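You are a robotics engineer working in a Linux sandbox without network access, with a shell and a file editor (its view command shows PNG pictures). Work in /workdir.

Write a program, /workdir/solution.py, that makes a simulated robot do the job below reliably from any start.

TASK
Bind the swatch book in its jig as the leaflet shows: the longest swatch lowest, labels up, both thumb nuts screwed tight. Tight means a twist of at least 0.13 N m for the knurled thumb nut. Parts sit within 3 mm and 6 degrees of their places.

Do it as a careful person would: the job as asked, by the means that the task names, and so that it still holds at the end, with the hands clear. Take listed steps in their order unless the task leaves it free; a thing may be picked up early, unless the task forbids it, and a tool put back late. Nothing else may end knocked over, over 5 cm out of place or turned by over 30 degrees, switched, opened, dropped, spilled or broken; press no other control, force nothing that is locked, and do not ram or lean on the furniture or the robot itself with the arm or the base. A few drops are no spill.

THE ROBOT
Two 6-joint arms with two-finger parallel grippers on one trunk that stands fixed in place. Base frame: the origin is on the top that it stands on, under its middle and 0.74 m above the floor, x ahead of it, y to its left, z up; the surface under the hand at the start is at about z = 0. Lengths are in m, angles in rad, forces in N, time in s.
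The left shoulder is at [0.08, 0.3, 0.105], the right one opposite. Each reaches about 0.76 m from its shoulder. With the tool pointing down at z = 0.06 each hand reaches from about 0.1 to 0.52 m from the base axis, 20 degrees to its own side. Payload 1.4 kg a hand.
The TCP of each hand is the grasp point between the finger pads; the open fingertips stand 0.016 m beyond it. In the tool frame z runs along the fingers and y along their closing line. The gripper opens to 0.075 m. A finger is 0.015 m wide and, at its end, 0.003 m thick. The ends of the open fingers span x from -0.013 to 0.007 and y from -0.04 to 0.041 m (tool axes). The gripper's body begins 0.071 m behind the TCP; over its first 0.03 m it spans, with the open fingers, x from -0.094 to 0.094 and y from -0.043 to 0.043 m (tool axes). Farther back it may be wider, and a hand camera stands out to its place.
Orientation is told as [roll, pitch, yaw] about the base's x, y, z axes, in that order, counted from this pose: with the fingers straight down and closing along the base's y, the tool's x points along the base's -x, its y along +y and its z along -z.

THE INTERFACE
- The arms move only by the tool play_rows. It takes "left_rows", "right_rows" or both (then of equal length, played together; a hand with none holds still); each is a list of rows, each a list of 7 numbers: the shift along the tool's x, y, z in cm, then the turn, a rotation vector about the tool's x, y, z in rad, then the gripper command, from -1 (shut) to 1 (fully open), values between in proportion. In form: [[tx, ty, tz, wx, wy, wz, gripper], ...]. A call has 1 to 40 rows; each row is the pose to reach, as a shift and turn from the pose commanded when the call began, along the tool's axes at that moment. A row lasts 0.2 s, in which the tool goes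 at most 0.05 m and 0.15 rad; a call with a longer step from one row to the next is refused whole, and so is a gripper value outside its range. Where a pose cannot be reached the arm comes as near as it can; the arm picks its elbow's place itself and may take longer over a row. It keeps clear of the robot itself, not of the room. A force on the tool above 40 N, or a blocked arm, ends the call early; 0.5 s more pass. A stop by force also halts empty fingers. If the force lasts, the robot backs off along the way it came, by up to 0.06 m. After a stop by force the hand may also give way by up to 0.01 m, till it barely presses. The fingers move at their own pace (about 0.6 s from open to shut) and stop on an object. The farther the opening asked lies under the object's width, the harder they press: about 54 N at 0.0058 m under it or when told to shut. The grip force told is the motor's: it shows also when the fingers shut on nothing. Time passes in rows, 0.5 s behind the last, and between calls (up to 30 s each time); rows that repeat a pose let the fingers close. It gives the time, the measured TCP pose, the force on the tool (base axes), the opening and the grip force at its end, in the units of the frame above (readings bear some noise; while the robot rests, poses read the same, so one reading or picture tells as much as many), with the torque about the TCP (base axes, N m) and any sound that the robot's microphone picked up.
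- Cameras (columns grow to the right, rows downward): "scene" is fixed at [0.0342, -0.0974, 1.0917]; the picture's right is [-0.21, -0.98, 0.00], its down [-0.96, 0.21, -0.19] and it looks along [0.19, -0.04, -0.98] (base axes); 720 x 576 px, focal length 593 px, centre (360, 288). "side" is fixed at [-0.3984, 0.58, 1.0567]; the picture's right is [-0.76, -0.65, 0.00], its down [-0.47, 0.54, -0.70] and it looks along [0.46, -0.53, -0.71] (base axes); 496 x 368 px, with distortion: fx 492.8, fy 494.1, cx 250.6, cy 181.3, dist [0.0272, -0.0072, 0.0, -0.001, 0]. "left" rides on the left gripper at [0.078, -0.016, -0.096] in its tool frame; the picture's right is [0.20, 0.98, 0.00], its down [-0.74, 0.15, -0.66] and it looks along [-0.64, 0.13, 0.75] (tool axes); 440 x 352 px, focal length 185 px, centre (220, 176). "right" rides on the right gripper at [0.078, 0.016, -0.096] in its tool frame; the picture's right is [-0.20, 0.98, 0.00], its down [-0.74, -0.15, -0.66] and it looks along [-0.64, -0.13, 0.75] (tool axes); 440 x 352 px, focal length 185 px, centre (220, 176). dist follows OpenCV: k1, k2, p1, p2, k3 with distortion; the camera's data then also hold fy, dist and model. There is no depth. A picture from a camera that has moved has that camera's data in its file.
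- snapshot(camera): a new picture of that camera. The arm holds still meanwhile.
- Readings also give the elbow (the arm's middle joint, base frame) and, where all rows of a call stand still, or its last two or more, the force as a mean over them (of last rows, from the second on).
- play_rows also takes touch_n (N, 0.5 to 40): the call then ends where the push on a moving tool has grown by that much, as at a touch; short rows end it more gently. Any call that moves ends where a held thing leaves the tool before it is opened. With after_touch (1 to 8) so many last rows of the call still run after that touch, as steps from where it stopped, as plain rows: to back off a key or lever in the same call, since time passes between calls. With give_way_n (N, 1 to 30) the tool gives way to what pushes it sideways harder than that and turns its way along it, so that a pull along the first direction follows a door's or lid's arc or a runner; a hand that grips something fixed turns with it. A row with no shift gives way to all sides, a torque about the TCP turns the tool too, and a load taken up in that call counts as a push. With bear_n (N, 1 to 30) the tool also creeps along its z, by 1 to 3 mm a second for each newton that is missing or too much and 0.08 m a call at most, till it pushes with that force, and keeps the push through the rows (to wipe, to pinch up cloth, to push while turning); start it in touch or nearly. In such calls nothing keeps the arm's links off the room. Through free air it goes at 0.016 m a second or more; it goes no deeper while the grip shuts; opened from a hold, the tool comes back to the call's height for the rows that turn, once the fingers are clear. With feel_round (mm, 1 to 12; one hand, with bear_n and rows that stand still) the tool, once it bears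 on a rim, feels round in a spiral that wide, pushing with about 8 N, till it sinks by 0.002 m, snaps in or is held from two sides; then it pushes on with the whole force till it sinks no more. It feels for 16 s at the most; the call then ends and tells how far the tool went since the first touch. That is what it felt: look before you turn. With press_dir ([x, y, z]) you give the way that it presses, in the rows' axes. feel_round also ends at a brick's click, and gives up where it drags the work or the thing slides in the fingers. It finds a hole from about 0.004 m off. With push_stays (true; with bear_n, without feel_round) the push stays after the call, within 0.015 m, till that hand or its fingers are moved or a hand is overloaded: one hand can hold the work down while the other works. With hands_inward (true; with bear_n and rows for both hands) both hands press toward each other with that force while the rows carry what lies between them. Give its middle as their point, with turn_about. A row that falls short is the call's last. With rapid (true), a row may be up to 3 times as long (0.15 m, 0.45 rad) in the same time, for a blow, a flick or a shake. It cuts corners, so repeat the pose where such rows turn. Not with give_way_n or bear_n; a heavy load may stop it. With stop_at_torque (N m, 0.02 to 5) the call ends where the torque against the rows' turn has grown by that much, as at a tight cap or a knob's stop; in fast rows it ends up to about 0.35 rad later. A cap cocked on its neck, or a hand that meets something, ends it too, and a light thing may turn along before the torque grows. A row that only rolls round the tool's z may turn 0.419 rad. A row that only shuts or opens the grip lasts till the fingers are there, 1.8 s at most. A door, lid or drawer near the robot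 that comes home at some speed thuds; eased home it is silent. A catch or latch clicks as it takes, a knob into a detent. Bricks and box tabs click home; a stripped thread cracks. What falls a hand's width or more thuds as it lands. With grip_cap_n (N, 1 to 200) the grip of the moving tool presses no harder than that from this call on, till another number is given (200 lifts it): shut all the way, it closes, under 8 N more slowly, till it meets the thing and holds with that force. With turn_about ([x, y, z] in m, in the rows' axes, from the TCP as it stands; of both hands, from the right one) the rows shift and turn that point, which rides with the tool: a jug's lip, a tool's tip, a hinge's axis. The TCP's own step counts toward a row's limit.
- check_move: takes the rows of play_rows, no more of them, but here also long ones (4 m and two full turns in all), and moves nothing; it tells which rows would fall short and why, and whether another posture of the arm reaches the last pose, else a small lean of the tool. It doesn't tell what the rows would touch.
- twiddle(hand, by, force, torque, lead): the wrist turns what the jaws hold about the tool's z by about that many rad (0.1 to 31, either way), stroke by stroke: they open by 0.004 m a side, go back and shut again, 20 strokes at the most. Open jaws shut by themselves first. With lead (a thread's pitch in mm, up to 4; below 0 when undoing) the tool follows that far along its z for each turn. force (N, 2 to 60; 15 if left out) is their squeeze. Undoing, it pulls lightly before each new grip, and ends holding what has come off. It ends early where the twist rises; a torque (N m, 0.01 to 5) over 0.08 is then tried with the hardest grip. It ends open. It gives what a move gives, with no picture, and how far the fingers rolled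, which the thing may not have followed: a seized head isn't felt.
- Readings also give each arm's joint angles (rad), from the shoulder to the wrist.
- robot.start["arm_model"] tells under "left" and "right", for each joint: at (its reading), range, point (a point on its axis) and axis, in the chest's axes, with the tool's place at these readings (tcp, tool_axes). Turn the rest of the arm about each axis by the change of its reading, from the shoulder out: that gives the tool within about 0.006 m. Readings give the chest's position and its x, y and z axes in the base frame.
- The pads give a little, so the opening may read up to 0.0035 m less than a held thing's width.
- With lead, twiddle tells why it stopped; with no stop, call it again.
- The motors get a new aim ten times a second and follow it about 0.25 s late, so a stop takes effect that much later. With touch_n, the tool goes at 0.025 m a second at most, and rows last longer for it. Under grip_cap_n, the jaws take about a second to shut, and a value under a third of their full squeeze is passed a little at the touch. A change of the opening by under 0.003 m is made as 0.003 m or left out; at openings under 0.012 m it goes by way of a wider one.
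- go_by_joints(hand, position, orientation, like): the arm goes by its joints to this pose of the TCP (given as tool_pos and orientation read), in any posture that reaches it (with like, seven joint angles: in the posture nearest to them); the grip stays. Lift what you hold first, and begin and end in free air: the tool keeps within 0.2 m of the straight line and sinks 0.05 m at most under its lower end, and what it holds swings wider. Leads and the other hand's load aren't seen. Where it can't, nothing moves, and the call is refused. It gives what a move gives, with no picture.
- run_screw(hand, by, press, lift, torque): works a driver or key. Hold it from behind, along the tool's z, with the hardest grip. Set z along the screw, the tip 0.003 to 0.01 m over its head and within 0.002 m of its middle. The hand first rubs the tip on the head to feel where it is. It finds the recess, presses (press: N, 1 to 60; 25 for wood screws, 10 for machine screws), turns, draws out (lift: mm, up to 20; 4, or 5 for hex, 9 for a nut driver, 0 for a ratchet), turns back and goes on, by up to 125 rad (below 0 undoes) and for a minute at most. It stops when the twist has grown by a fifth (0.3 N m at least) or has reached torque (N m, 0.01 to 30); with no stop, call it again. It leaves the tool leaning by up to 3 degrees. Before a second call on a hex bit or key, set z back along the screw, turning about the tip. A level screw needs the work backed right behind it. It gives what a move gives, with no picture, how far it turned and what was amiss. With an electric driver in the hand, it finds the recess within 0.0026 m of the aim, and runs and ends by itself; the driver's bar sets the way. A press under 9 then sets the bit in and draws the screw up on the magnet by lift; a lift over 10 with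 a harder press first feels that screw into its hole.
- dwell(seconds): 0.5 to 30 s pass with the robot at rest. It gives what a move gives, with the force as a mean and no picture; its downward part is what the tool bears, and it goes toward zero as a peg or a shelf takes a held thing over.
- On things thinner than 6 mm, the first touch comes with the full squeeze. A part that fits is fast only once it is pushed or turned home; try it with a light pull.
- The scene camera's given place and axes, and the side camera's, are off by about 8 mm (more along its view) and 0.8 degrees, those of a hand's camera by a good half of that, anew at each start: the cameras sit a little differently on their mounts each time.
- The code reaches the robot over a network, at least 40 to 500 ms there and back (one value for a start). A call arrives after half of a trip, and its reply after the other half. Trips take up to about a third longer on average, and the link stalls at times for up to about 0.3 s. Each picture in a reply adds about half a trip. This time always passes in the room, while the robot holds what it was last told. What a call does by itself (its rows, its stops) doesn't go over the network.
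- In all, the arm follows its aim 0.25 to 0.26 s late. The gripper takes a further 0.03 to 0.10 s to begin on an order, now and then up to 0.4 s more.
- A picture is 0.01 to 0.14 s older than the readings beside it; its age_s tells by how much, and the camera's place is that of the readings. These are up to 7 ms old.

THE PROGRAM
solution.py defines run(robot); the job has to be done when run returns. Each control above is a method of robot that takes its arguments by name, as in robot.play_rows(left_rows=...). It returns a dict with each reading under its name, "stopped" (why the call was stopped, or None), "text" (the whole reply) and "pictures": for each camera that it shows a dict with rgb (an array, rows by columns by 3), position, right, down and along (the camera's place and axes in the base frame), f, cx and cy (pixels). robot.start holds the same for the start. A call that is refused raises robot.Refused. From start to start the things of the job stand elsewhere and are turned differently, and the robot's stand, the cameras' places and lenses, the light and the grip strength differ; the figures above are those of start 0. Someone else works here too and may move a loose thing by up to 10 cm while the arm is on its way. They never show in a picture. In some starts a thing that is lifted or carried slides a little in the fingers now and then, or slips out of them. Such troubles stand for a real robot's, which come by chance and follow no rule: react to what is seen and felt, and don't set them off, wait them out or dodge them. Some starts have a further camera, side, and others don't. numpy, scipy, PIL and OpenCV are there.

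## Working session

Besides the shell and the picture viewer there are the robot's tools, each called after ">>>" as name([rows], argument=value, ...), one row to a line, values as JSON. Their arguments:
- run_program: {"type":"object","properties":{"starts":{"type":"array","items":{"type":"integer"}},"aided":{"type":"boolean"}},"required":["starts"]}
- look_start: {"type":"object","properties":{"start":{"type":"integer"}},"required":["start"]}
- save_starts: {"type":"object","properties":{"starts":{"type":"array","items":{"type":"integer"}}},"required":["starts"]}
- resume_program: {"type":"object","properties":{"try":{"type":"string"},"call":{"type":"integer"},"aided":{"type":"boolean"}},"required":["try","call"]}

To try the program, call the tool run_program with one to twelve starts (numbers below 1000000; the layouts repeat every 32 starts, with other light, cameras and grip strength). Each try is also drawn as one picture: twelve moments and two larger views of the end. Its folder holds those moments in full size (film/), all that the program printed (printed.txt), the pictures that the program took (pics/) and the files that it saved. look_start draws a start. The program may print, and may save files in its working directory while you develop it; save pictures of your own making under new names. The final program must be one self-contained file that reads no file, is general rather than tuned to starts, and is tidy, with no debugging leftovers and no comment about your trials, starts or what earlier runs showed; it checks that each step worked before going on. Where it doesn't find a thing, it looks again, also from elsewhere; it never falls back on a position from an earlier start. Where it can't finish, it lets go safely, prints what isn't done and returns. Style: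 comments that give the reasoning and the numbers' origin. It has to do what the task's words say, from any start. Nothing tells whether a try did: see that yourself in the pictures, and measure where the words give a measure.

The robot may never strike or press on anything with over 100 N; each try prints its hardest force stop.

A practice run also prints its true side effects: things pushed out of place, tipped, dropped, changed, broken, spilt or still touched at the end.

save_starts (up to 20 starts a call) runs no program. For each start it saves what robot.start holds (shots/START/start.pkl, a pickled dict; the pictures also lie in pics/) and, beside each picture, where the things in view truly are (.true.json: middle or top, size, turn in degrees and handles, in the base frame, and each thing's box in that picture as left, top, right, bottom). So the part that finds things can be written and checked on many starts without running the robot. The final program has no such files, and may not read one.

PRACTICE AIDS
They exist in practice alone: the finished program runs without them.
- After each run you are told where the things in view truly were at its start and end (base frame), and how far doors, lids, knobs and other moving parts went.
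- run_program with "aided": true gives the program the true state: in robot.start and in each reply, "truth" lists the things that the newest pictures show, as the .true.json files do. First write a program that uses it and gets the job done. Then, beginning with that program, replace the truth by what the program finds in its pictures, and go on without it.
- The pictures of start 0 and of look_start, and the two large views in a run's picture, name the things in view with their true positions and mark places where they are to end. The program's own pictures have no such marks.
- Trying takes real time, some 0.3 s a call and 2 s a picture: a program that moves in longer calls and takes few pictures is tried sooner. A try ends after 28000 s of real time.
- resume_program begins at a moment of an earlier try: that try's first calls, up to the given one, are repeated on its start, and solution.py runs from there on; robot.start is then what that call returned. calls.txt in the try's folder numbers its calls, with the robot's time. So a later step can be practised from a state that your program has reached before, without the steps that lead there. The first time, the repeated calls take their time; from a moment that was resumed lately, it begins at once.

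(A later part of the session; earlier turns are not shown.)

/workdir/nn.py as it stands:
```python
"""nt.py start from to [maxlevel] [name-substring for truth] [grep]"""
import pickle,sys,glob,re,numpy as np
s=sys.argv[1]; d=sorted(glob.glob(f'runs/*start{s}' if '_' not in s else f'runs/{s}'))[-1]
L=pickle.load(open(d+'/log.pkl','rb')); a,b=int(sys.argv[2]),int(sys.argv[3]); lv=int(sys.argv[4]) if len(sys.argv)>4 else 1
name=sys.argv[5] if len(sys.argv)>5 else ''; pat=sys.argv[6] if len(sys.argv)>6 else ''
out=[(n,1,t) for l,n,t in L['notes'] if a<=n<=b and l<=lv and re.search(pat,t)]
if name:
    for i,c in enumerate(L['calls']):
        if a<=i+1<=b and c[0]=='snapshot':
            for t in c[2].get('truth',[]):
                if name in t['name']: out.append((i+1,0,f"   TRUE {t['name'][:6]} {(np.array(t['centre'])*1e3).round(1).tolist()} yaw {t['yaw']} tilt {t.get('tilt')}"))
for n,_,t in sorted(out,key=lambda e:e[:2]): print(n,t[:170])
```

View /workdir/v/a.png

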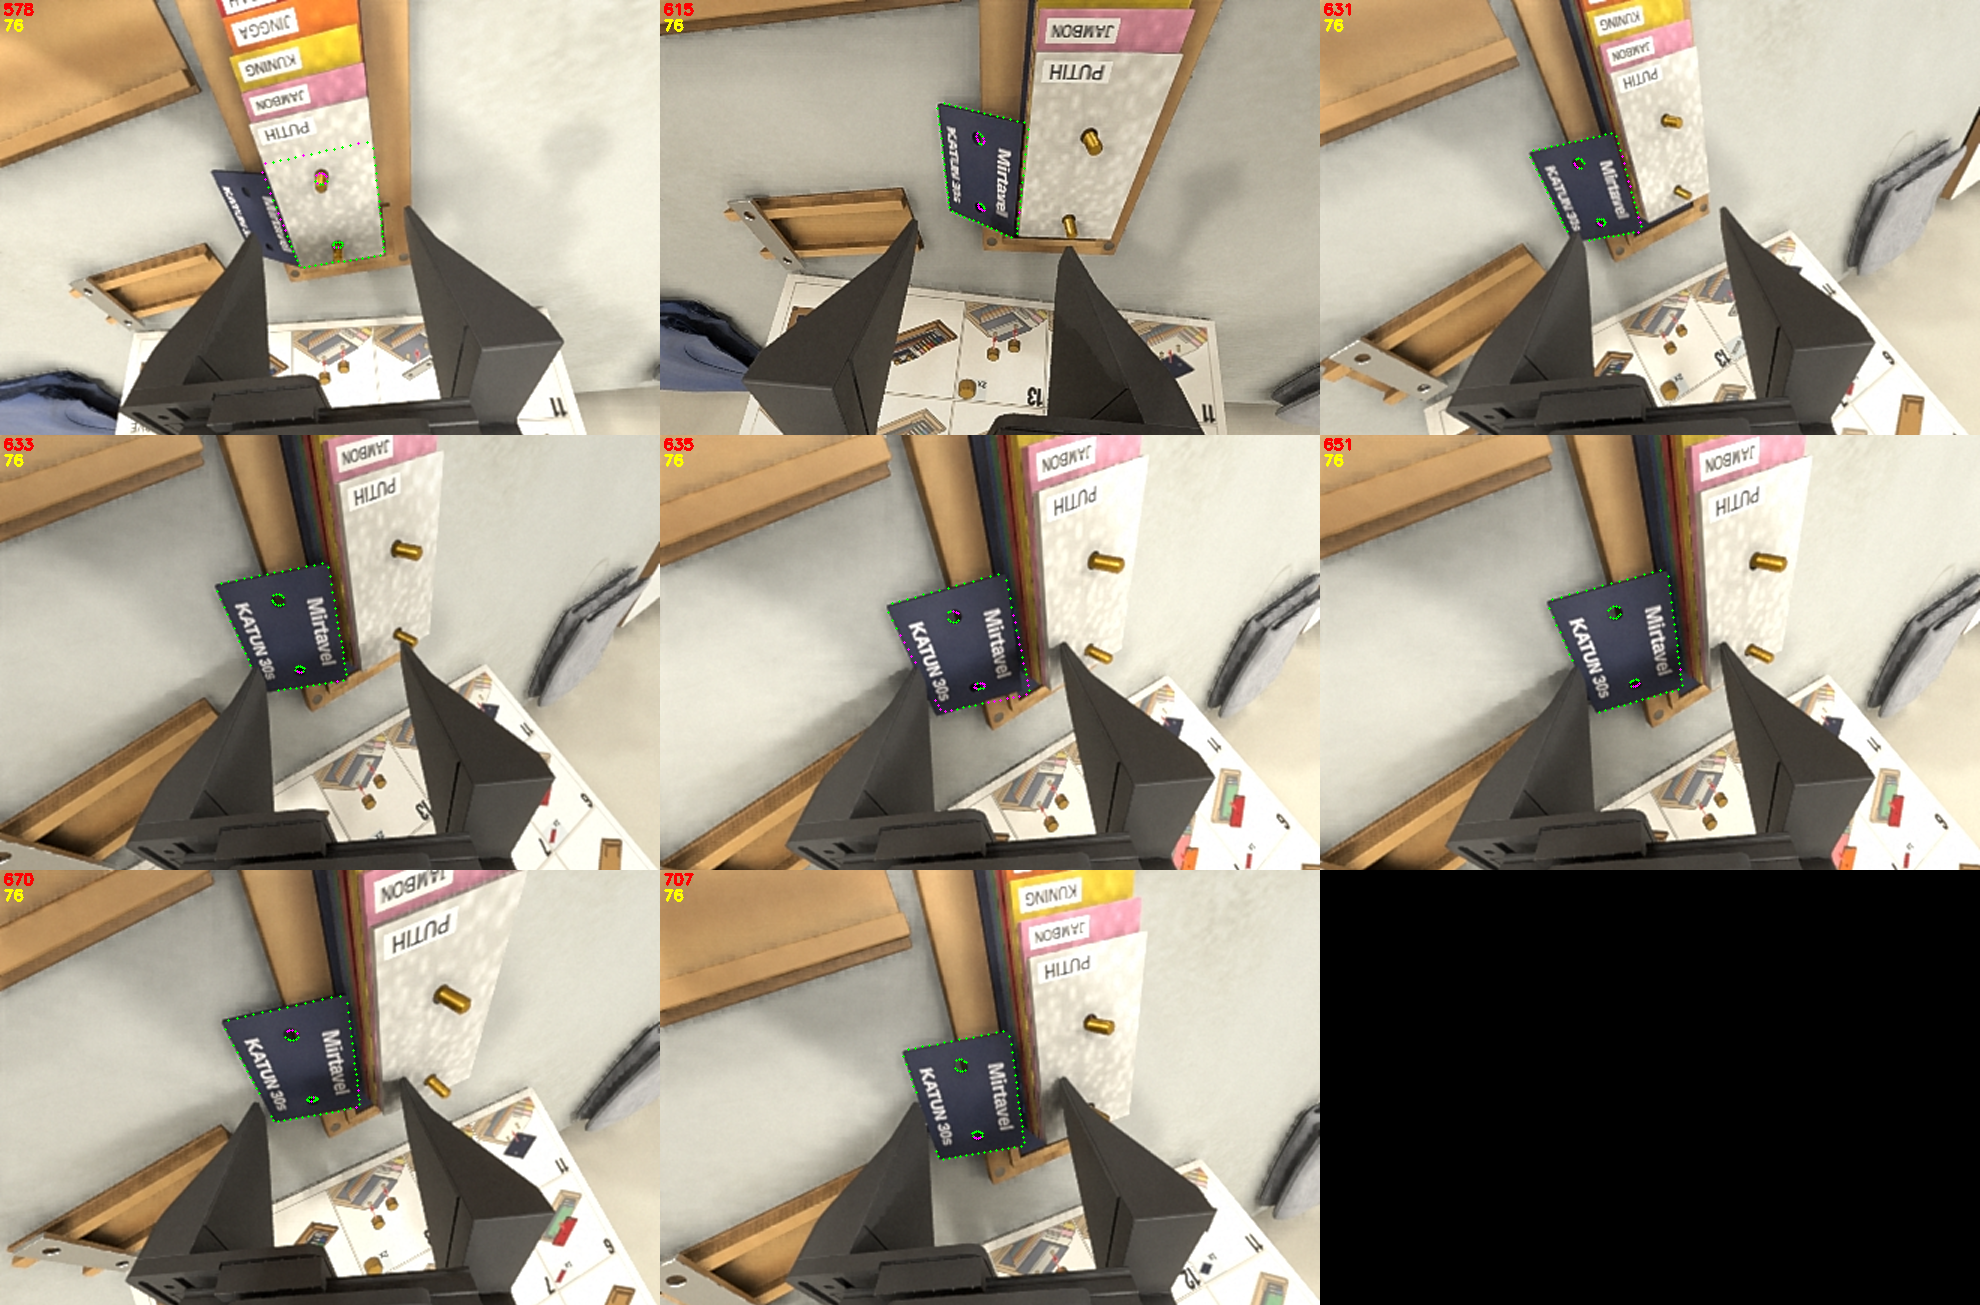

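```bash
cd /workdir; f(){ echo == $1; python nn.py 020_start$1 $2 $3 1 "$4" "PICK|TROUB|scene|shut|short|find (first|second|back)|moved|in place" | uniq -f1 | cut -c1-140; }; f 73 596 612 knurled; f 77 638 655 knurled; f 81 592 607 knurled; f 82 632 760 knurled | grep -v "\[3[12][0-9].0, -20"; f 72 74 90 back
```

```text
== 73
596    TRUE knurle [75.0, -496.0, 7.0] yaw -137.0 tilt 0
596    TRUE knurle [390.0, -590.0, 7.0] yaw -147.0 tilt 0
601    TRUE knurle [75.0, -496.0, 7.0] yaw -137.0 tilt 0
601    TRUE knurle [390.0, -590.0, 7.0] yaw -147.0 tilt 0
601   find first thumb nut score 0.84 0.83 agree 1.00 1.00 off [-0.24 0.29 1.27 -0.19 -0.01 0.01]
603    TRUE knurle [75.0, -496.0, 7.0] yaw -137.0 tilt 0
603    TRUE knurle [330.0, -643.0, 7.0] yaw -136.0 tilt 0
603   find first thumb nut score 0.20 0.07 agree 0.24 0.10 off [-0.70 -0.42 -0.12 0.02 0.00 -0.00]
603 TROUBLE the first thumb nut is not where it was
609    TRUE knurle [75.0, -496.0, 7.0] yaw -137.0 tilt 0
609    TRUE knurle [330.0, -643.0, 7.0] yaw -136.0 tilt 0
609 scene first thumb nut 0.84 [332.2 -649.4 -0.00] 0.00 in sight 1.00
609 scene second thumb nut 0.40 [636.8 624.4 -0.00] 0.00 in sight 1.00
609 PICK first thumb nut right cost 0.15 G 0.00 -0.00 flip True
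== 77
638    TRUE knurle [270.0, -100.0, 59.0] yaw -93.0 tilt 0
638    TRUE knurle [293.0, -283.0, 7.0] yaw 166.0 tilt 0
643    TRUE knurle [270.0, -100.0, 59.0] yaw -93.0 tilt 0
643    TRUE knurle [293.0, -283.0, 7.0] yaw 166.0 tilt 0
643   find second thumb nut score 0.84 0.84 agree 1.00 1.00 off [-0.70 -0.59 0.32 -0.00 -0.00 -0.00]
645    TRUE knurle [270.0, -100.0, 59.0] yaw -93.0 tilt 0
645    TRUE knurle [306.0, -369.0, 7.0] yaw 176.0 tilt 0
645   find second thumb nut score 0.13 0.13 agree 0.10 0.19 off [21.4 2.1 0.55 0.00 -0.03 0.01]
645 TROUBLE the second thumb nut is not where it was
651    TRUE knurle [270.0, -100.0, 59.0] yaw -93.0 tilt 0
651    TRUE knurle [306.0, -369.0, 7.0] yaw 176.0 tilt 0
651 scene second thumb nut 0.82 [308.2 -372.4 -0.00] 0.00 in sight 1.00
651 PICK second thumb nut right cost 0.13 G 0.00 -0.00 flip False
== 81
597    TRUE knurle [320.0, 200.0, 59.0] yaw 64.0 tilt 0
597    TRUE knurle [461.0, -193.0, 7.0] yaw 176.0 tilt 0
597   find second thumb nut score 0.84 0.84 agree 1.00 1.00 off [-1.47 -3.3 -0.22 0.34 -0.13 0.07]
599    TRUE knurle [320.0, 200.0, 59.0] yaw 64.0 tilt 0
599    TRUE knurle [409.0, -167.0, 7.0] yaw 179.0 tilt 0
599   find second thumb nut score 0.20 0.12 agree 0.23 0.29 off [28.3 25.4 0.90 -0.18 -0.02 -0.12]
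599 TROUBLE the second thumb nut is not where it was
605    TRUE knurle [320.0, 200.0, 59.0] yaw 64.0 tilt 0
605    TRUE knurle [409.0, -167.0, 7.0] yaw 179.0 tilt 0
605 scene second thumb nut 0.82 [397.8 -177.0 0.00] -0.00 in sight 1.00
606    TRUE knurle [320.0, 200.0, 59.0] yaw 64.0 tilt 0
606    TRUE knurle [409.0, -167.0, 7.0] yaw 179.0 tilt 0
606 PICK second thumb nut right cost 3.1 G 0.00 -0.00 flip True spot [360.0 80.0 -2.9]
== 82
633    TRUE knurle [255.0, -264.0, 7.0] yaw -13.0 tilt 0
635    TRUE knurle [255.0, -264.0, 7.0] yaw -13.0 tilt 0
640    TRUE knurle [255.0, -264.0, 7.0] yaw -13.0 tilt 0
640   find second thumb nut score 0.86 0.85 agree 0.29 0.57 off [37.9 -9.7 6.7 -0.00 0.00 -0.00]
642    TRUE knurle [255.0, -264.0, 7.0] yaw -13.0 tilt 0
642   find second thumb nut score 0.87 0.85 agree 0.47 0.45 off [1.53 -0.58 0.04 0.00 -0.00 -0.00]
644    TRUE knurle [255.0, -264.0, 7.0] yaw -13.0 tilt 0
644   find second thumb nut score 0.86 0.86 agree 0.40 0.40 off [1.86 -0.39 0.29 -0.00 -0.01 -0.02]
646    TRUE knurle [255.0, -264.0, 7.0] yaw -13.0 tilt 0
646   find second thumb nut score 0.84 0.84 agree 0.52 0.61 off [0.39 -0.27 -0.22 0.00 0.00 0.02]
647   down, short 0.26
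648   shut 0.00 0.00
649 TROUBLE the fingers missed the second thumb nut
649 PICK second thumb nut right cost 0.03 G 0.00 -0.00 flip True
654    TRUE knurle [255.0, -264.0, 7.0] yaw -13.0 tilt 0
654    TRUE knurle [321.0, -199.0, 59.0] yaw 7.0 tilt 0
656    TRUE knurle [255.0, -264.0, 7.0] yaw -13.0 tilt 0
656    TRUE knurle [321.0, -199.0, 59.0] yaw 7.0 tilt 0
662    TRUE knurle [255.0, -264.0, 7.0] yaw -13.0 tilt 0
662    TRUE knurle [321.0, -199.0, 59.0] yaw 7.0 tilt 0
664    TRUE knurle [255.0, -264.0, 7.0] yaw -13.0 tilt 0
664    TRUE knurle [321.0, -199.0, 59.0] yaw 7.0 tilt 0
669    TRUE knurle [255.0, -264.0, 7.0] yaw -13.0 tilt 0
669    TRUE knurle [321.0, -199.0, 59.0] yaw 7.0 tilt 0
669   find second thumb nut score 0.84 0.30 agree 0.32 0.13 off [-1.24 -0.36 -0.43 0.00 0.00 0.02]
669 TROUBLE the second thumb nut is not where it was
673    TRUE knurle [255.0, -264.0, 7.0] yaw -13.0 tilt 0
673    TRUE knurle [321.0, -199.0, 59.0] yaw 7.0 tilt 0
673 scene second thumb nut 0.70 [275.0 -188.2 56.1] 0.00 in sight 1.00
673 PICK second thumb nut right cost 0.18 G 0.00 -0.00 flip False
679    TRUE knurle [255.0, -264.0, 7.0] yaw -13.0 tilt 0
679    TRUE knurle [321.0, -199.0, 59.0] yaw 7.0 tilt 0
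681    TRUE knurle [255.0, -264.0, 7.0] yaw -13.0 tilt 0
681    TRUE knurle [321.0, -199.0, 59.0] yaw 7.0 tilt 0
687    TRUE knurle [255.0, -264.0, 7.0] yaw -13.0 tilt 0
687    TRUE knurle [321.0, -199.0, 59.0] yaw 7.0 tilt 0
689    TRUE knurle [255.0, -264.0, 7.0] yaw -13.0 tilt 0
689    TRUE knurle [321.0, -199.0, 59.0] yaw 7.0 tilt 0
695    TRUE knurle [255.0, -264.0, 7.0] yaw -13.0 tilt 0
695    TRUE knurle [321.0, -199.0, 59.0] yaw 7.0 tilt 0
695   find second thumb nut score 0.77 0.21 agree 0.40 0.35 off [0.05 -1.77 -3.6 -0.00 0.00 -0.00]
695 TROUBLE the second thumb nut is not where it was
699    TRUE knurle [255.0, -264.0, 7.0] yaw -13.0 tilt 0
699    TRUE knurle [321.0, -199.0, 59.0] yaw 7.0 tilt 0
699 scene second thumb nut 0.61 [274.8 -189.2 56.1] 0.00 in sight 1.00
699 PICK second thumb nut right cost 1.16 G 0.00 -0.00 flip False
705    TRUE knurle [255.0, -264.0, 7.0] yaw -13.0 tilt 0
705    TRUE knurle [321.0, -199.0, 59.0] yaw 7.0 tilt 0
707    TRUE knurle [255.0, -264.0, 7.0] yaw -13.0 tilt 0
707    TRUE knurle [321.0, -199.0, 59.0] yaw 7.0 tilt 0
713    TRUE knurle [255.0, -264.0, 7.0] yaw -13.0 tilt 0
713    TRUE knurle [321.0, -199.0, 59.0] yaw 7.0 tilt 0
715    TRUE knurle [255.0, -264.0, 7.0] yaw -13.0 tilt 0
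715    TRUE knurle [321.0, -199.0, 59.0] yaw 7.0 tilt 0
720    TRUE knurle [255.0, -264.0, 7.0] yaw -13.0 tilt 0
720    TRUE knurle [321.0, -199.0, 59.0] yaw 7.0 tilt 0
720   find second thumb nut score 0.81 0.07 agree 0.59 0.35 off [0.83 -0.40 -2.5 -0.01 -0.00 -0.00]
720 TROUBLE the second thumb nut is not where it was
724    TRUE knurle [255.0, -264.0, 7.0] yaw -13.0 tilt 0
724    TRUE knurle [321.0, -199.0, 59.0] yaw 7.0 tilt 0
724 scene second thumb nut 0.55 [274.9 -189.0 56.1] 0.00 in sight 1.00
731    TRUE knurle [255.0, -264.0, 7.0] yaw -13.0 tilt 0
731    TRUE knurle [321.0, -199.0, 59.0] yaw 7.0 tilt 0
731 scene second thumb nut 0.56 [275.2 -182.7 56.1] 0.00 in sight 1.00
738    TRUE knurle [255.0, -264.0, 7.0] yaw -13.0 tilt 0
738    TRUE knurle [321.0, -199.0, 59.0] yaw 7.0 tilt 0
738 scene second thumb nut 0.74 [256.7 -265.1 0.00] 0.00 in sight 1.00
738 PICK second thumb nut right cost 0.59 G 0.00 -0.00 flip False
748    TRUE knurle [255.0, -264.0, 7.0] yaw -13.0 tilt 0
748    TRUE knurle [321.0, -199.0, 59.0] yaw 7.0 tilt 0
750    TRUE knurle [255.0, -264.0, 7.0] yaw -13.0 tilt 0
750    TRUE knurle [321.0, -199.0, 59.0] yaw 7.0 tilt 0
756    TRUE knurle [255.0, -264.0, 7.0] yaw -13.0 tilt 0
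756    TRUE knurle [321.0, -199.0, 59.0] yaw 7.0 tilt 0
758    TRUE knurle [255.0, -264.0, 7.0] yaw -13.0 tilt 0
758    TRUE knurle [321.0, -199.0, 59.0] yaw 7.0 tilt 0
== 72
75    TRUE back b [301.0, -200.0, 36.0] yaw -90.0 tilt 1
75   find back board score 0.74 0.71 agree 0.43 0.25 off [-0.03 0.13 0.31 0.39 -1.49 0.28]
81    TRUE back b [300.0, -200.0, 35.0] yaw -90.0 tilt 0
81   find back board score 0.74 0.66 agree 0.39 0.44 off [3.6 -0.11 1.19 1.90 2.3 -1.20]
81   in place back board off [3.6 -0.11 1.19 1.90 2.3 -1.20]
81 TROUBLE the back board is not to be seen in its place
86    TRUE back b [300.0, -200.0, 35.0] yaw -90.0 tilt 0
86   find back board score 0.86 0.85 agree 0.49 0.37 off [0.69 -0.48 -0.67 0.08 0.73 -0.35]
86   in place back board off [0.69 -0.48 -0.67 0.08 0.73 -0.35]
86 PICK black swatch right cost 0.00 G 0.00 -0.00 flip False
89    TRUE back b [300.0, -200.0, 35.0] yaw -90.0 tilt 0
```

```bash
cd /workdir && ls && wc -l src/*.py && cat build.py && cat src/base.py src/view.py
```

```text
build.py
crop.py
data.py
e1.py
e2.py
e3.py
mont.py
nn.py
o1.txt
o2.txt
old
ortho.py
pics
replay.py
runs
shots
show.py
sol_019.py
sol_020.py
solution.py
src
src_019
src_020
start0
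sub.py
t_dither.py
t_enter.py
t_enter2.py
t_held.py
t_j.py
t_lag.py
t_leaf.py
t_leaf2.py
t_leaf3.py
t_lib.py
t_nut.py
t_nut2.py
t_nutcol.py
t_one.py
t_pin.py
t_plan.py
t_post.py
t_reach.py
t_route.py
t_route2.py
t_scene.py
t_self.py
t_self2.py
t_self3.py
t_self4.py
t_strip.py
t_touch.py
t_twist.py
v
vm.py
vw.py
x_dither.py
x_fric.py
x_nut.py
x_nut2.py
x_self.py
zoom.py
   238 src/arm.py
   123 src/base.py
    75 src/belief.py
    66 src/collect.py
    55 src/dev.py
   249 src/eyes.py
   629 src/job.py
   380 src/parts.py
   121 src/room.py
   108 src/view.py
  2044 total
import sys
MODS=('base','view','parts','belief','arm','room','eyes','job')
def source(dev=True):
    s=''.join(open(f'/workdir/src/{n}.py').read() for n in MODS+(('dev',) if dev else ()))
    return s if dev else ''.join(l for l in s.splitlines(True) if not l.rstrip().endswith('# dev'))
if __name__=='__main__':
    s=source('final' not in sys.argv)
    if 'resume' in sys.argv:
        import pickle,zlib,base64
        k=sys.argv.index('resume'); key=sys.argv[k+2]
        call,blob=pickle.load(open(f'runs/{sys.argv[k+1]}/log.pkl','rb'))['states'][int(key) if key.isdigit() else key]
        s+=f"import zlib, base64\nBLOB = base64.b64decode({base64.b64encode(blob)!r})\nBASE[0] = {call}\ndef real_run(robot):\n    job = restore(robot, BLOB); print(job.work()); [job.park(a) for a in job.arms]\n"
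        print('resume at call',call)
    for extra in sys.argv[1:]:
        if extra.endswith('.py'): s+=open(extra).read()
    compile(s,'solution.py','exec'); open('/workdir/solution.py','w').write(s); print(len(s.splitlines()),'lines')
from contextlib import suppress
from math import acos, asin, atan2, cos, hypot, pi, radians, sin

import cv2
import numpy as np
from scipy.spatial.transform import Rotation


def rot_x(a):
    c, s = cos(a), sin(a)
    return np.array([[1, 0, 0], [0, c, -s], [0, s, c]])


def rot_y(a):
    c, s = cos(a), sin(a)
    return np.array([[c, 0, s], [0, 1, 0], [-s, 0, c]])


def rot_z(a):
    c, s = cos(a), sin(a)
    return np.array([[c, -s, 0], [s, c, 0], [0, 0, 1]])


def rot(vector):
    return cv2.Rodrigues(np.asarray(vector, float))[0]


def rotvec(R):
    return Rotation.from_matrix(R).as_rotvec()


def pose(R=None, p=(0, 0, 0)):
    T = np.eye(4)
    if R is not None:
        T[:3, :3] = R
    T[:3, 3] = p
    return T


def flat(x, y, z, yaw=0.0):
    return pose(rot_z(yaw), (x, y, z))


def inv(T):
    return pose(T[:3, :3].T, -T[:3, :3].T @ T[:3, 3])


def apply(T, points):
    return np.asarray(points, float) @ T[:3, :3].T + T[:3, 3]


def moved(T, d):
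    """T shifted by d[:3] and turned about its own origin by d[3:], both in the outer axes."""
    return pose(rot(d[3:]) @ T[:3, :3], T[:3, 3] + d[:3])


def raised(T, dz):
    return pose(T[:3, :3], T[:3, 3] + [0, 0, dz])


def difference(A, B):
    """The d for which moved(B, d) is A."""
    return np.r_[A[:3, 3] - B[:3, 3], rotvec(A[:3, :3] @ B[:3, :3].T)]


def yaw_of(T):
    return atan2(T[1, 0], T[0, 0])


def wrap(a):
    return (a + pi) % (2 * pi) - pi


DOWN = np.diag([-1.0, 1.0, -1.0])
FLANGE = np.array([[0, 0, 1.0], [0, 1, 0], [-1, 0, 0]])
UPPER, FORE, BEND, LINK = 264.0, hypot(245, 60), atan2(60, 245), 74.0
TCP = np.array([44.0, 0.0, 166.3])
LOW = np.array([-2.58, -1.536, -1.536, -1.536, -1.536, -2.059])
HIGH = np.array([2.58, 2.059, 1.483, 1.536, 1.536, 2.059])


def chain(side, q):
    """Axis and place of each joint, and the tool's pose."""
    R = rot_z(q[0])
    axes, places = [R[:, 2], R[:, 1], R[:, 1], R[:, 1]], [np.array([60.0, 300.0 * side, 105.0])]
    places.append(places[-1] + 20 * R[:, 0])
    R = R @ rot_y(q[1])
    places.append(places[-1] + UPPER * R[:, 2])
    R = R @ rot_y(q[2])
    places.append(places[-1] + R @ [245.0, 0.0, 60.0])
    R = R @ rot_y(q[3])
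    places += [places[-1] + LINK * R[:, 0]] * 2
    axes.append(R[:, 2])
    R = R @ rot_z(q[4]) @ rot_x(q[5])
    axes.append(R[:, 0])
    R = R @ FLANGE
    return np.array(axes), np.array(places), pose(R, places[-1] + R @ TCP)


def forward(side, q):
    return chain(side, q)[2]


def inverse(side, T):
    """Joint angles for a tool pose, elbow up, ranges not checked; None if it is too far."""
    R = T[:3, :3]
    w = T[:3, 3] - R @ TCP - [60, 300 * side, 105]
    q0 = atan2(w[1], w[0])
    L = rot_z(-q0) @ R @ FLANGE.T
    pitch = atan2(-L[2, 0], L[0, 0])
    r, z = hypot(w[0], w[1]) - 20 - LINK * cos(pitch), w[2] + LINK * sin(pitch)
    d = hypot(r, z)
    if not 50 < d < UPPER + FORE - 1:
        return None
    up = atan2(z, r) + acos((UPPER ** 2 + d * d - FORE ** 2) / (2 * UPPER * d))
    q1 = pi / 2 - up
    q2 = BEND - atan2(z - UPPER * sin(up), r - UPPER * cos(up)) - q1
    return np.array([q0, q1, q2, pitch - q1 - q2, asin(np.clip(L[1, 0], -1, 1)), atan2(-L[1, 2], L[1, 1])])


def margin(q):
    """How far the joints are from the ends of their ranges."""
    return -1.0 if q is None else min((q - LOW).min(), (HIGH - q).min())


class View:
    """A picture with its camera, as an ideal pinhole."""

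    def __init__(self, picture, greys):
        self.focal = np.array([picture['f'], picture.get('fy') or picture['f']])
        self.centre = np.array([picture['cx'], picture['cy']]) - 0.5
        self.rgb = np.asarray(picture['rgb'], np.float32)
        self.hidden = np.zeros(self.rgb.shape[:2], np.uint8)
        if np.any(picture.get('dist')):
            K = np.array([[self.focal[0], 0, self.centre[0]], [0, self.focal[1], self.centre[1]], [0, 0, 1]])
            lens = np.array(picture['dist'], float)
            self.rgb = cv2.undistort(self.rgb, K, lens)
            self.hidden = (cv2.undistort(self.hidden + 255, K, lens) < 255).astype(np.uint8)
        self.hidden[:3] = self.hidden[-3:] = self.hidden[:, :3] = self.hidden[:, -3:] = 1
        axes = np.array([picture['right'], picture['down'], picture['along']]).T
        self.T = pose(Rotation.from_matrix(axes).as_matrix(), 1e3 * np.array(picture['position']))
        # The grey table fills most of the mid-bright, nearly colourless pixels: it is the white balance.
        pixels = self.rgb[::3, ::3].reshape(-1, 3)
        grey = (pixels.min(1) > 0.68 * pixels.max(1)) & (pixels.max(1) > 95)
        if grey.mean() > 0.1 or not greys:
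            greys.append(np.median(pixels[grey] if grey.any() else pixels, axis=0))
        # Tints: brightness, red against green and green against blue, as logarithms taken against the table.
        logs = np.log(cv2.GaussianBlur(self.rgb, (0, 0), 0.6) / np.median(greys, axis=0) + 0.08)
        self.tints = (logs @ np.array([[1 / 3, 1, 0], [1 / 3, -1, 1], [1 / 3, 0, -1]])).astype(np.float32)
        self.maps = {}
        self.trace = []  # dev

    def pixel(self, points):
        """Where points in the camera's frame show."""
        return points[..., :2] / np.maximum(points[..., 2:], 1.0) * self.focal + self.centre

    def shows(self, uv):
        h, w = self.hidden.shape
        return self.hidden[np.clip(uv[..., 1], 0, h - 1).astype(int), np.clip(uv[..., 0], 0, w - 1).astype(int)] == 0

    def sample(self, uv):
        return lookup(self.rgb, uv)

    def likeness(self, colours, shade):
        """Per pixel, near 1 for one of these tints. Shade and sheen thin a colour, so strong ones get more room."""
        key = (*colours, shade)
        if key not in self.maps:
            distance = np.inf
            for mean in np.array(colours, np.float32):
                spread = np.array([shade, 0.05 + 0.17 * abs(mean[1:]).max(), 0.06 + 0.2 * abs(mean[2])], np.float32)
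                distance = np.minimum(distance, (((self.tints - mean) / spread) ** 2).sum(2))
            self.maps[key] = 1 / (1 + (distance / 4) ** 2)
        return self.maps[key]

    def busy(self):
        """Per pixel, 1 within about 25 mm of a change of tint and 0 on the bare table."""
        if 'busy' not in self.maps:
            size = 2 * int(25 * self.focal[0] / max(self.T[2, 3], 100)) + 1
            window = np.ones((size, size), np.uint8)
            self.maps['busy'] = ((cv2.dilate(self.tints, window) - cv2.erode(self.tints, window)).max(2) > 0.2).astype(np.float32)
        return self.maps['busy']

    def hide(self, T, points, grow=2):
        """Marks what a convex thing at the pose T (camera frame) covers."""
        X = apply(T, points)
        if X[:, 2].max() < 10:
            return
        # Corners behind the lens are drawn forward along the thing till they are in front of it.
        front, behind = X[X[:, 2] >= 10], X[X[:, 2] < 10]
        cuts = [a + (b - a) * (a[2] - 10) / (a[2] - b[2]) for a in front for b in behind]
        hull = cv2.convexHull(np.round(self.pixel(np.array([*front, *cuts]))).astype(np.int32))
        cv2.fillConvexPoly(self.hidden, hull, 1)
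        cv2.polylines(self.hidden, [hull], True, 1, 2 * grow + 1)


def lookup(image, uv):
    """Bilinear samples of an image, for an array of places of any shape."""
    places = np.asarray(uv, np.float32).reshape(-1, 2)
    count = len(places)
    places = np.resize(places, (count // 1024 + 1, 1024, 2))
    values = cv2.remap(image, places, None, cv2.INTER_LINEAR, borderMode=cv2.BORDER_REPLICATE)
    return values.reshape((-1,) + image.shape[2:])[:count].reshape(np.shape(uv)[:-1] + image.shape[2:])


def find_edges(view, uv, normal, reach):
    """Offset of the colour step next to each point, along its normal, its strength and its bright side."""
    steps = np.arange(-reach - 2.5, reach + 2.6, 0.5)
    line = uv[:, None] + steps[:, None] * normal[:, None]
    along = normal[:, None, ::-1] * [-0.7, 0.7]
    profile = (view.sample(line - along) + view.sample(line) + view.sample(line + along)) / 3
    slope = np.linalg.norm(profile[:, 4:] - profile[:, :-4], axis=2)
    peak = (slope[:, 1:-1] >= slope[:, :-2]) & (slope[:, 1:-1] >= slope[:, 2:])
    # Among clear steps the nearest one wins, so that a stronger step further off does not capture the point.
    merit = peak * slope[:, 1:-1] / (slope[:, 1:-1] + 40) * np.exp(-0.5 * (steps[3:-3] / reach) ** 2)
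    rows, best = np.arange(len(uv)), merit.argmax(1)
    strength = slope[rows, best + 1] * (merit.max(1) > 0)
    # Lenses blur in linear light, so the step's middle is found there.
    window = np.clip(best[:, None] + np.arange(-2, 9), 0, len(steps) - 1)
    light = (profile[rows[:, None], window] / 255) ** 2.2
    before, after = light[:, :2].mean(1), light[:, -2:].mean(1)
    level = (light * ((after - before) / (after + before + 0.004) ** 2)[:, None]).sum(2)
    rise = level[:, 2:] - level[:, :-2]
    rise = np.maximum(rise - 0.35 * rise.max(1, keepdims=True), 0) + 1e-12
    bright = np.tanh(4 * (after - before).sum(1) / (after + before + 0.004).sum(1))
    return (rise * steps[window][:, 1:-1]).sum(1) / rise.sum(1), strength, bright


def nominal_mount(side):
    along = np.array([-0.6428, 0.1332 * side, 0.7544])
    right = np.array([along[1], -along[0], 0]) / hypot(*along[:2])
    return pose(Rotation.from_matrix(np.array([right, np.cross(along, right), along]).T).as_matrix(), (78.2, -16.2 * side, -96.5))
```

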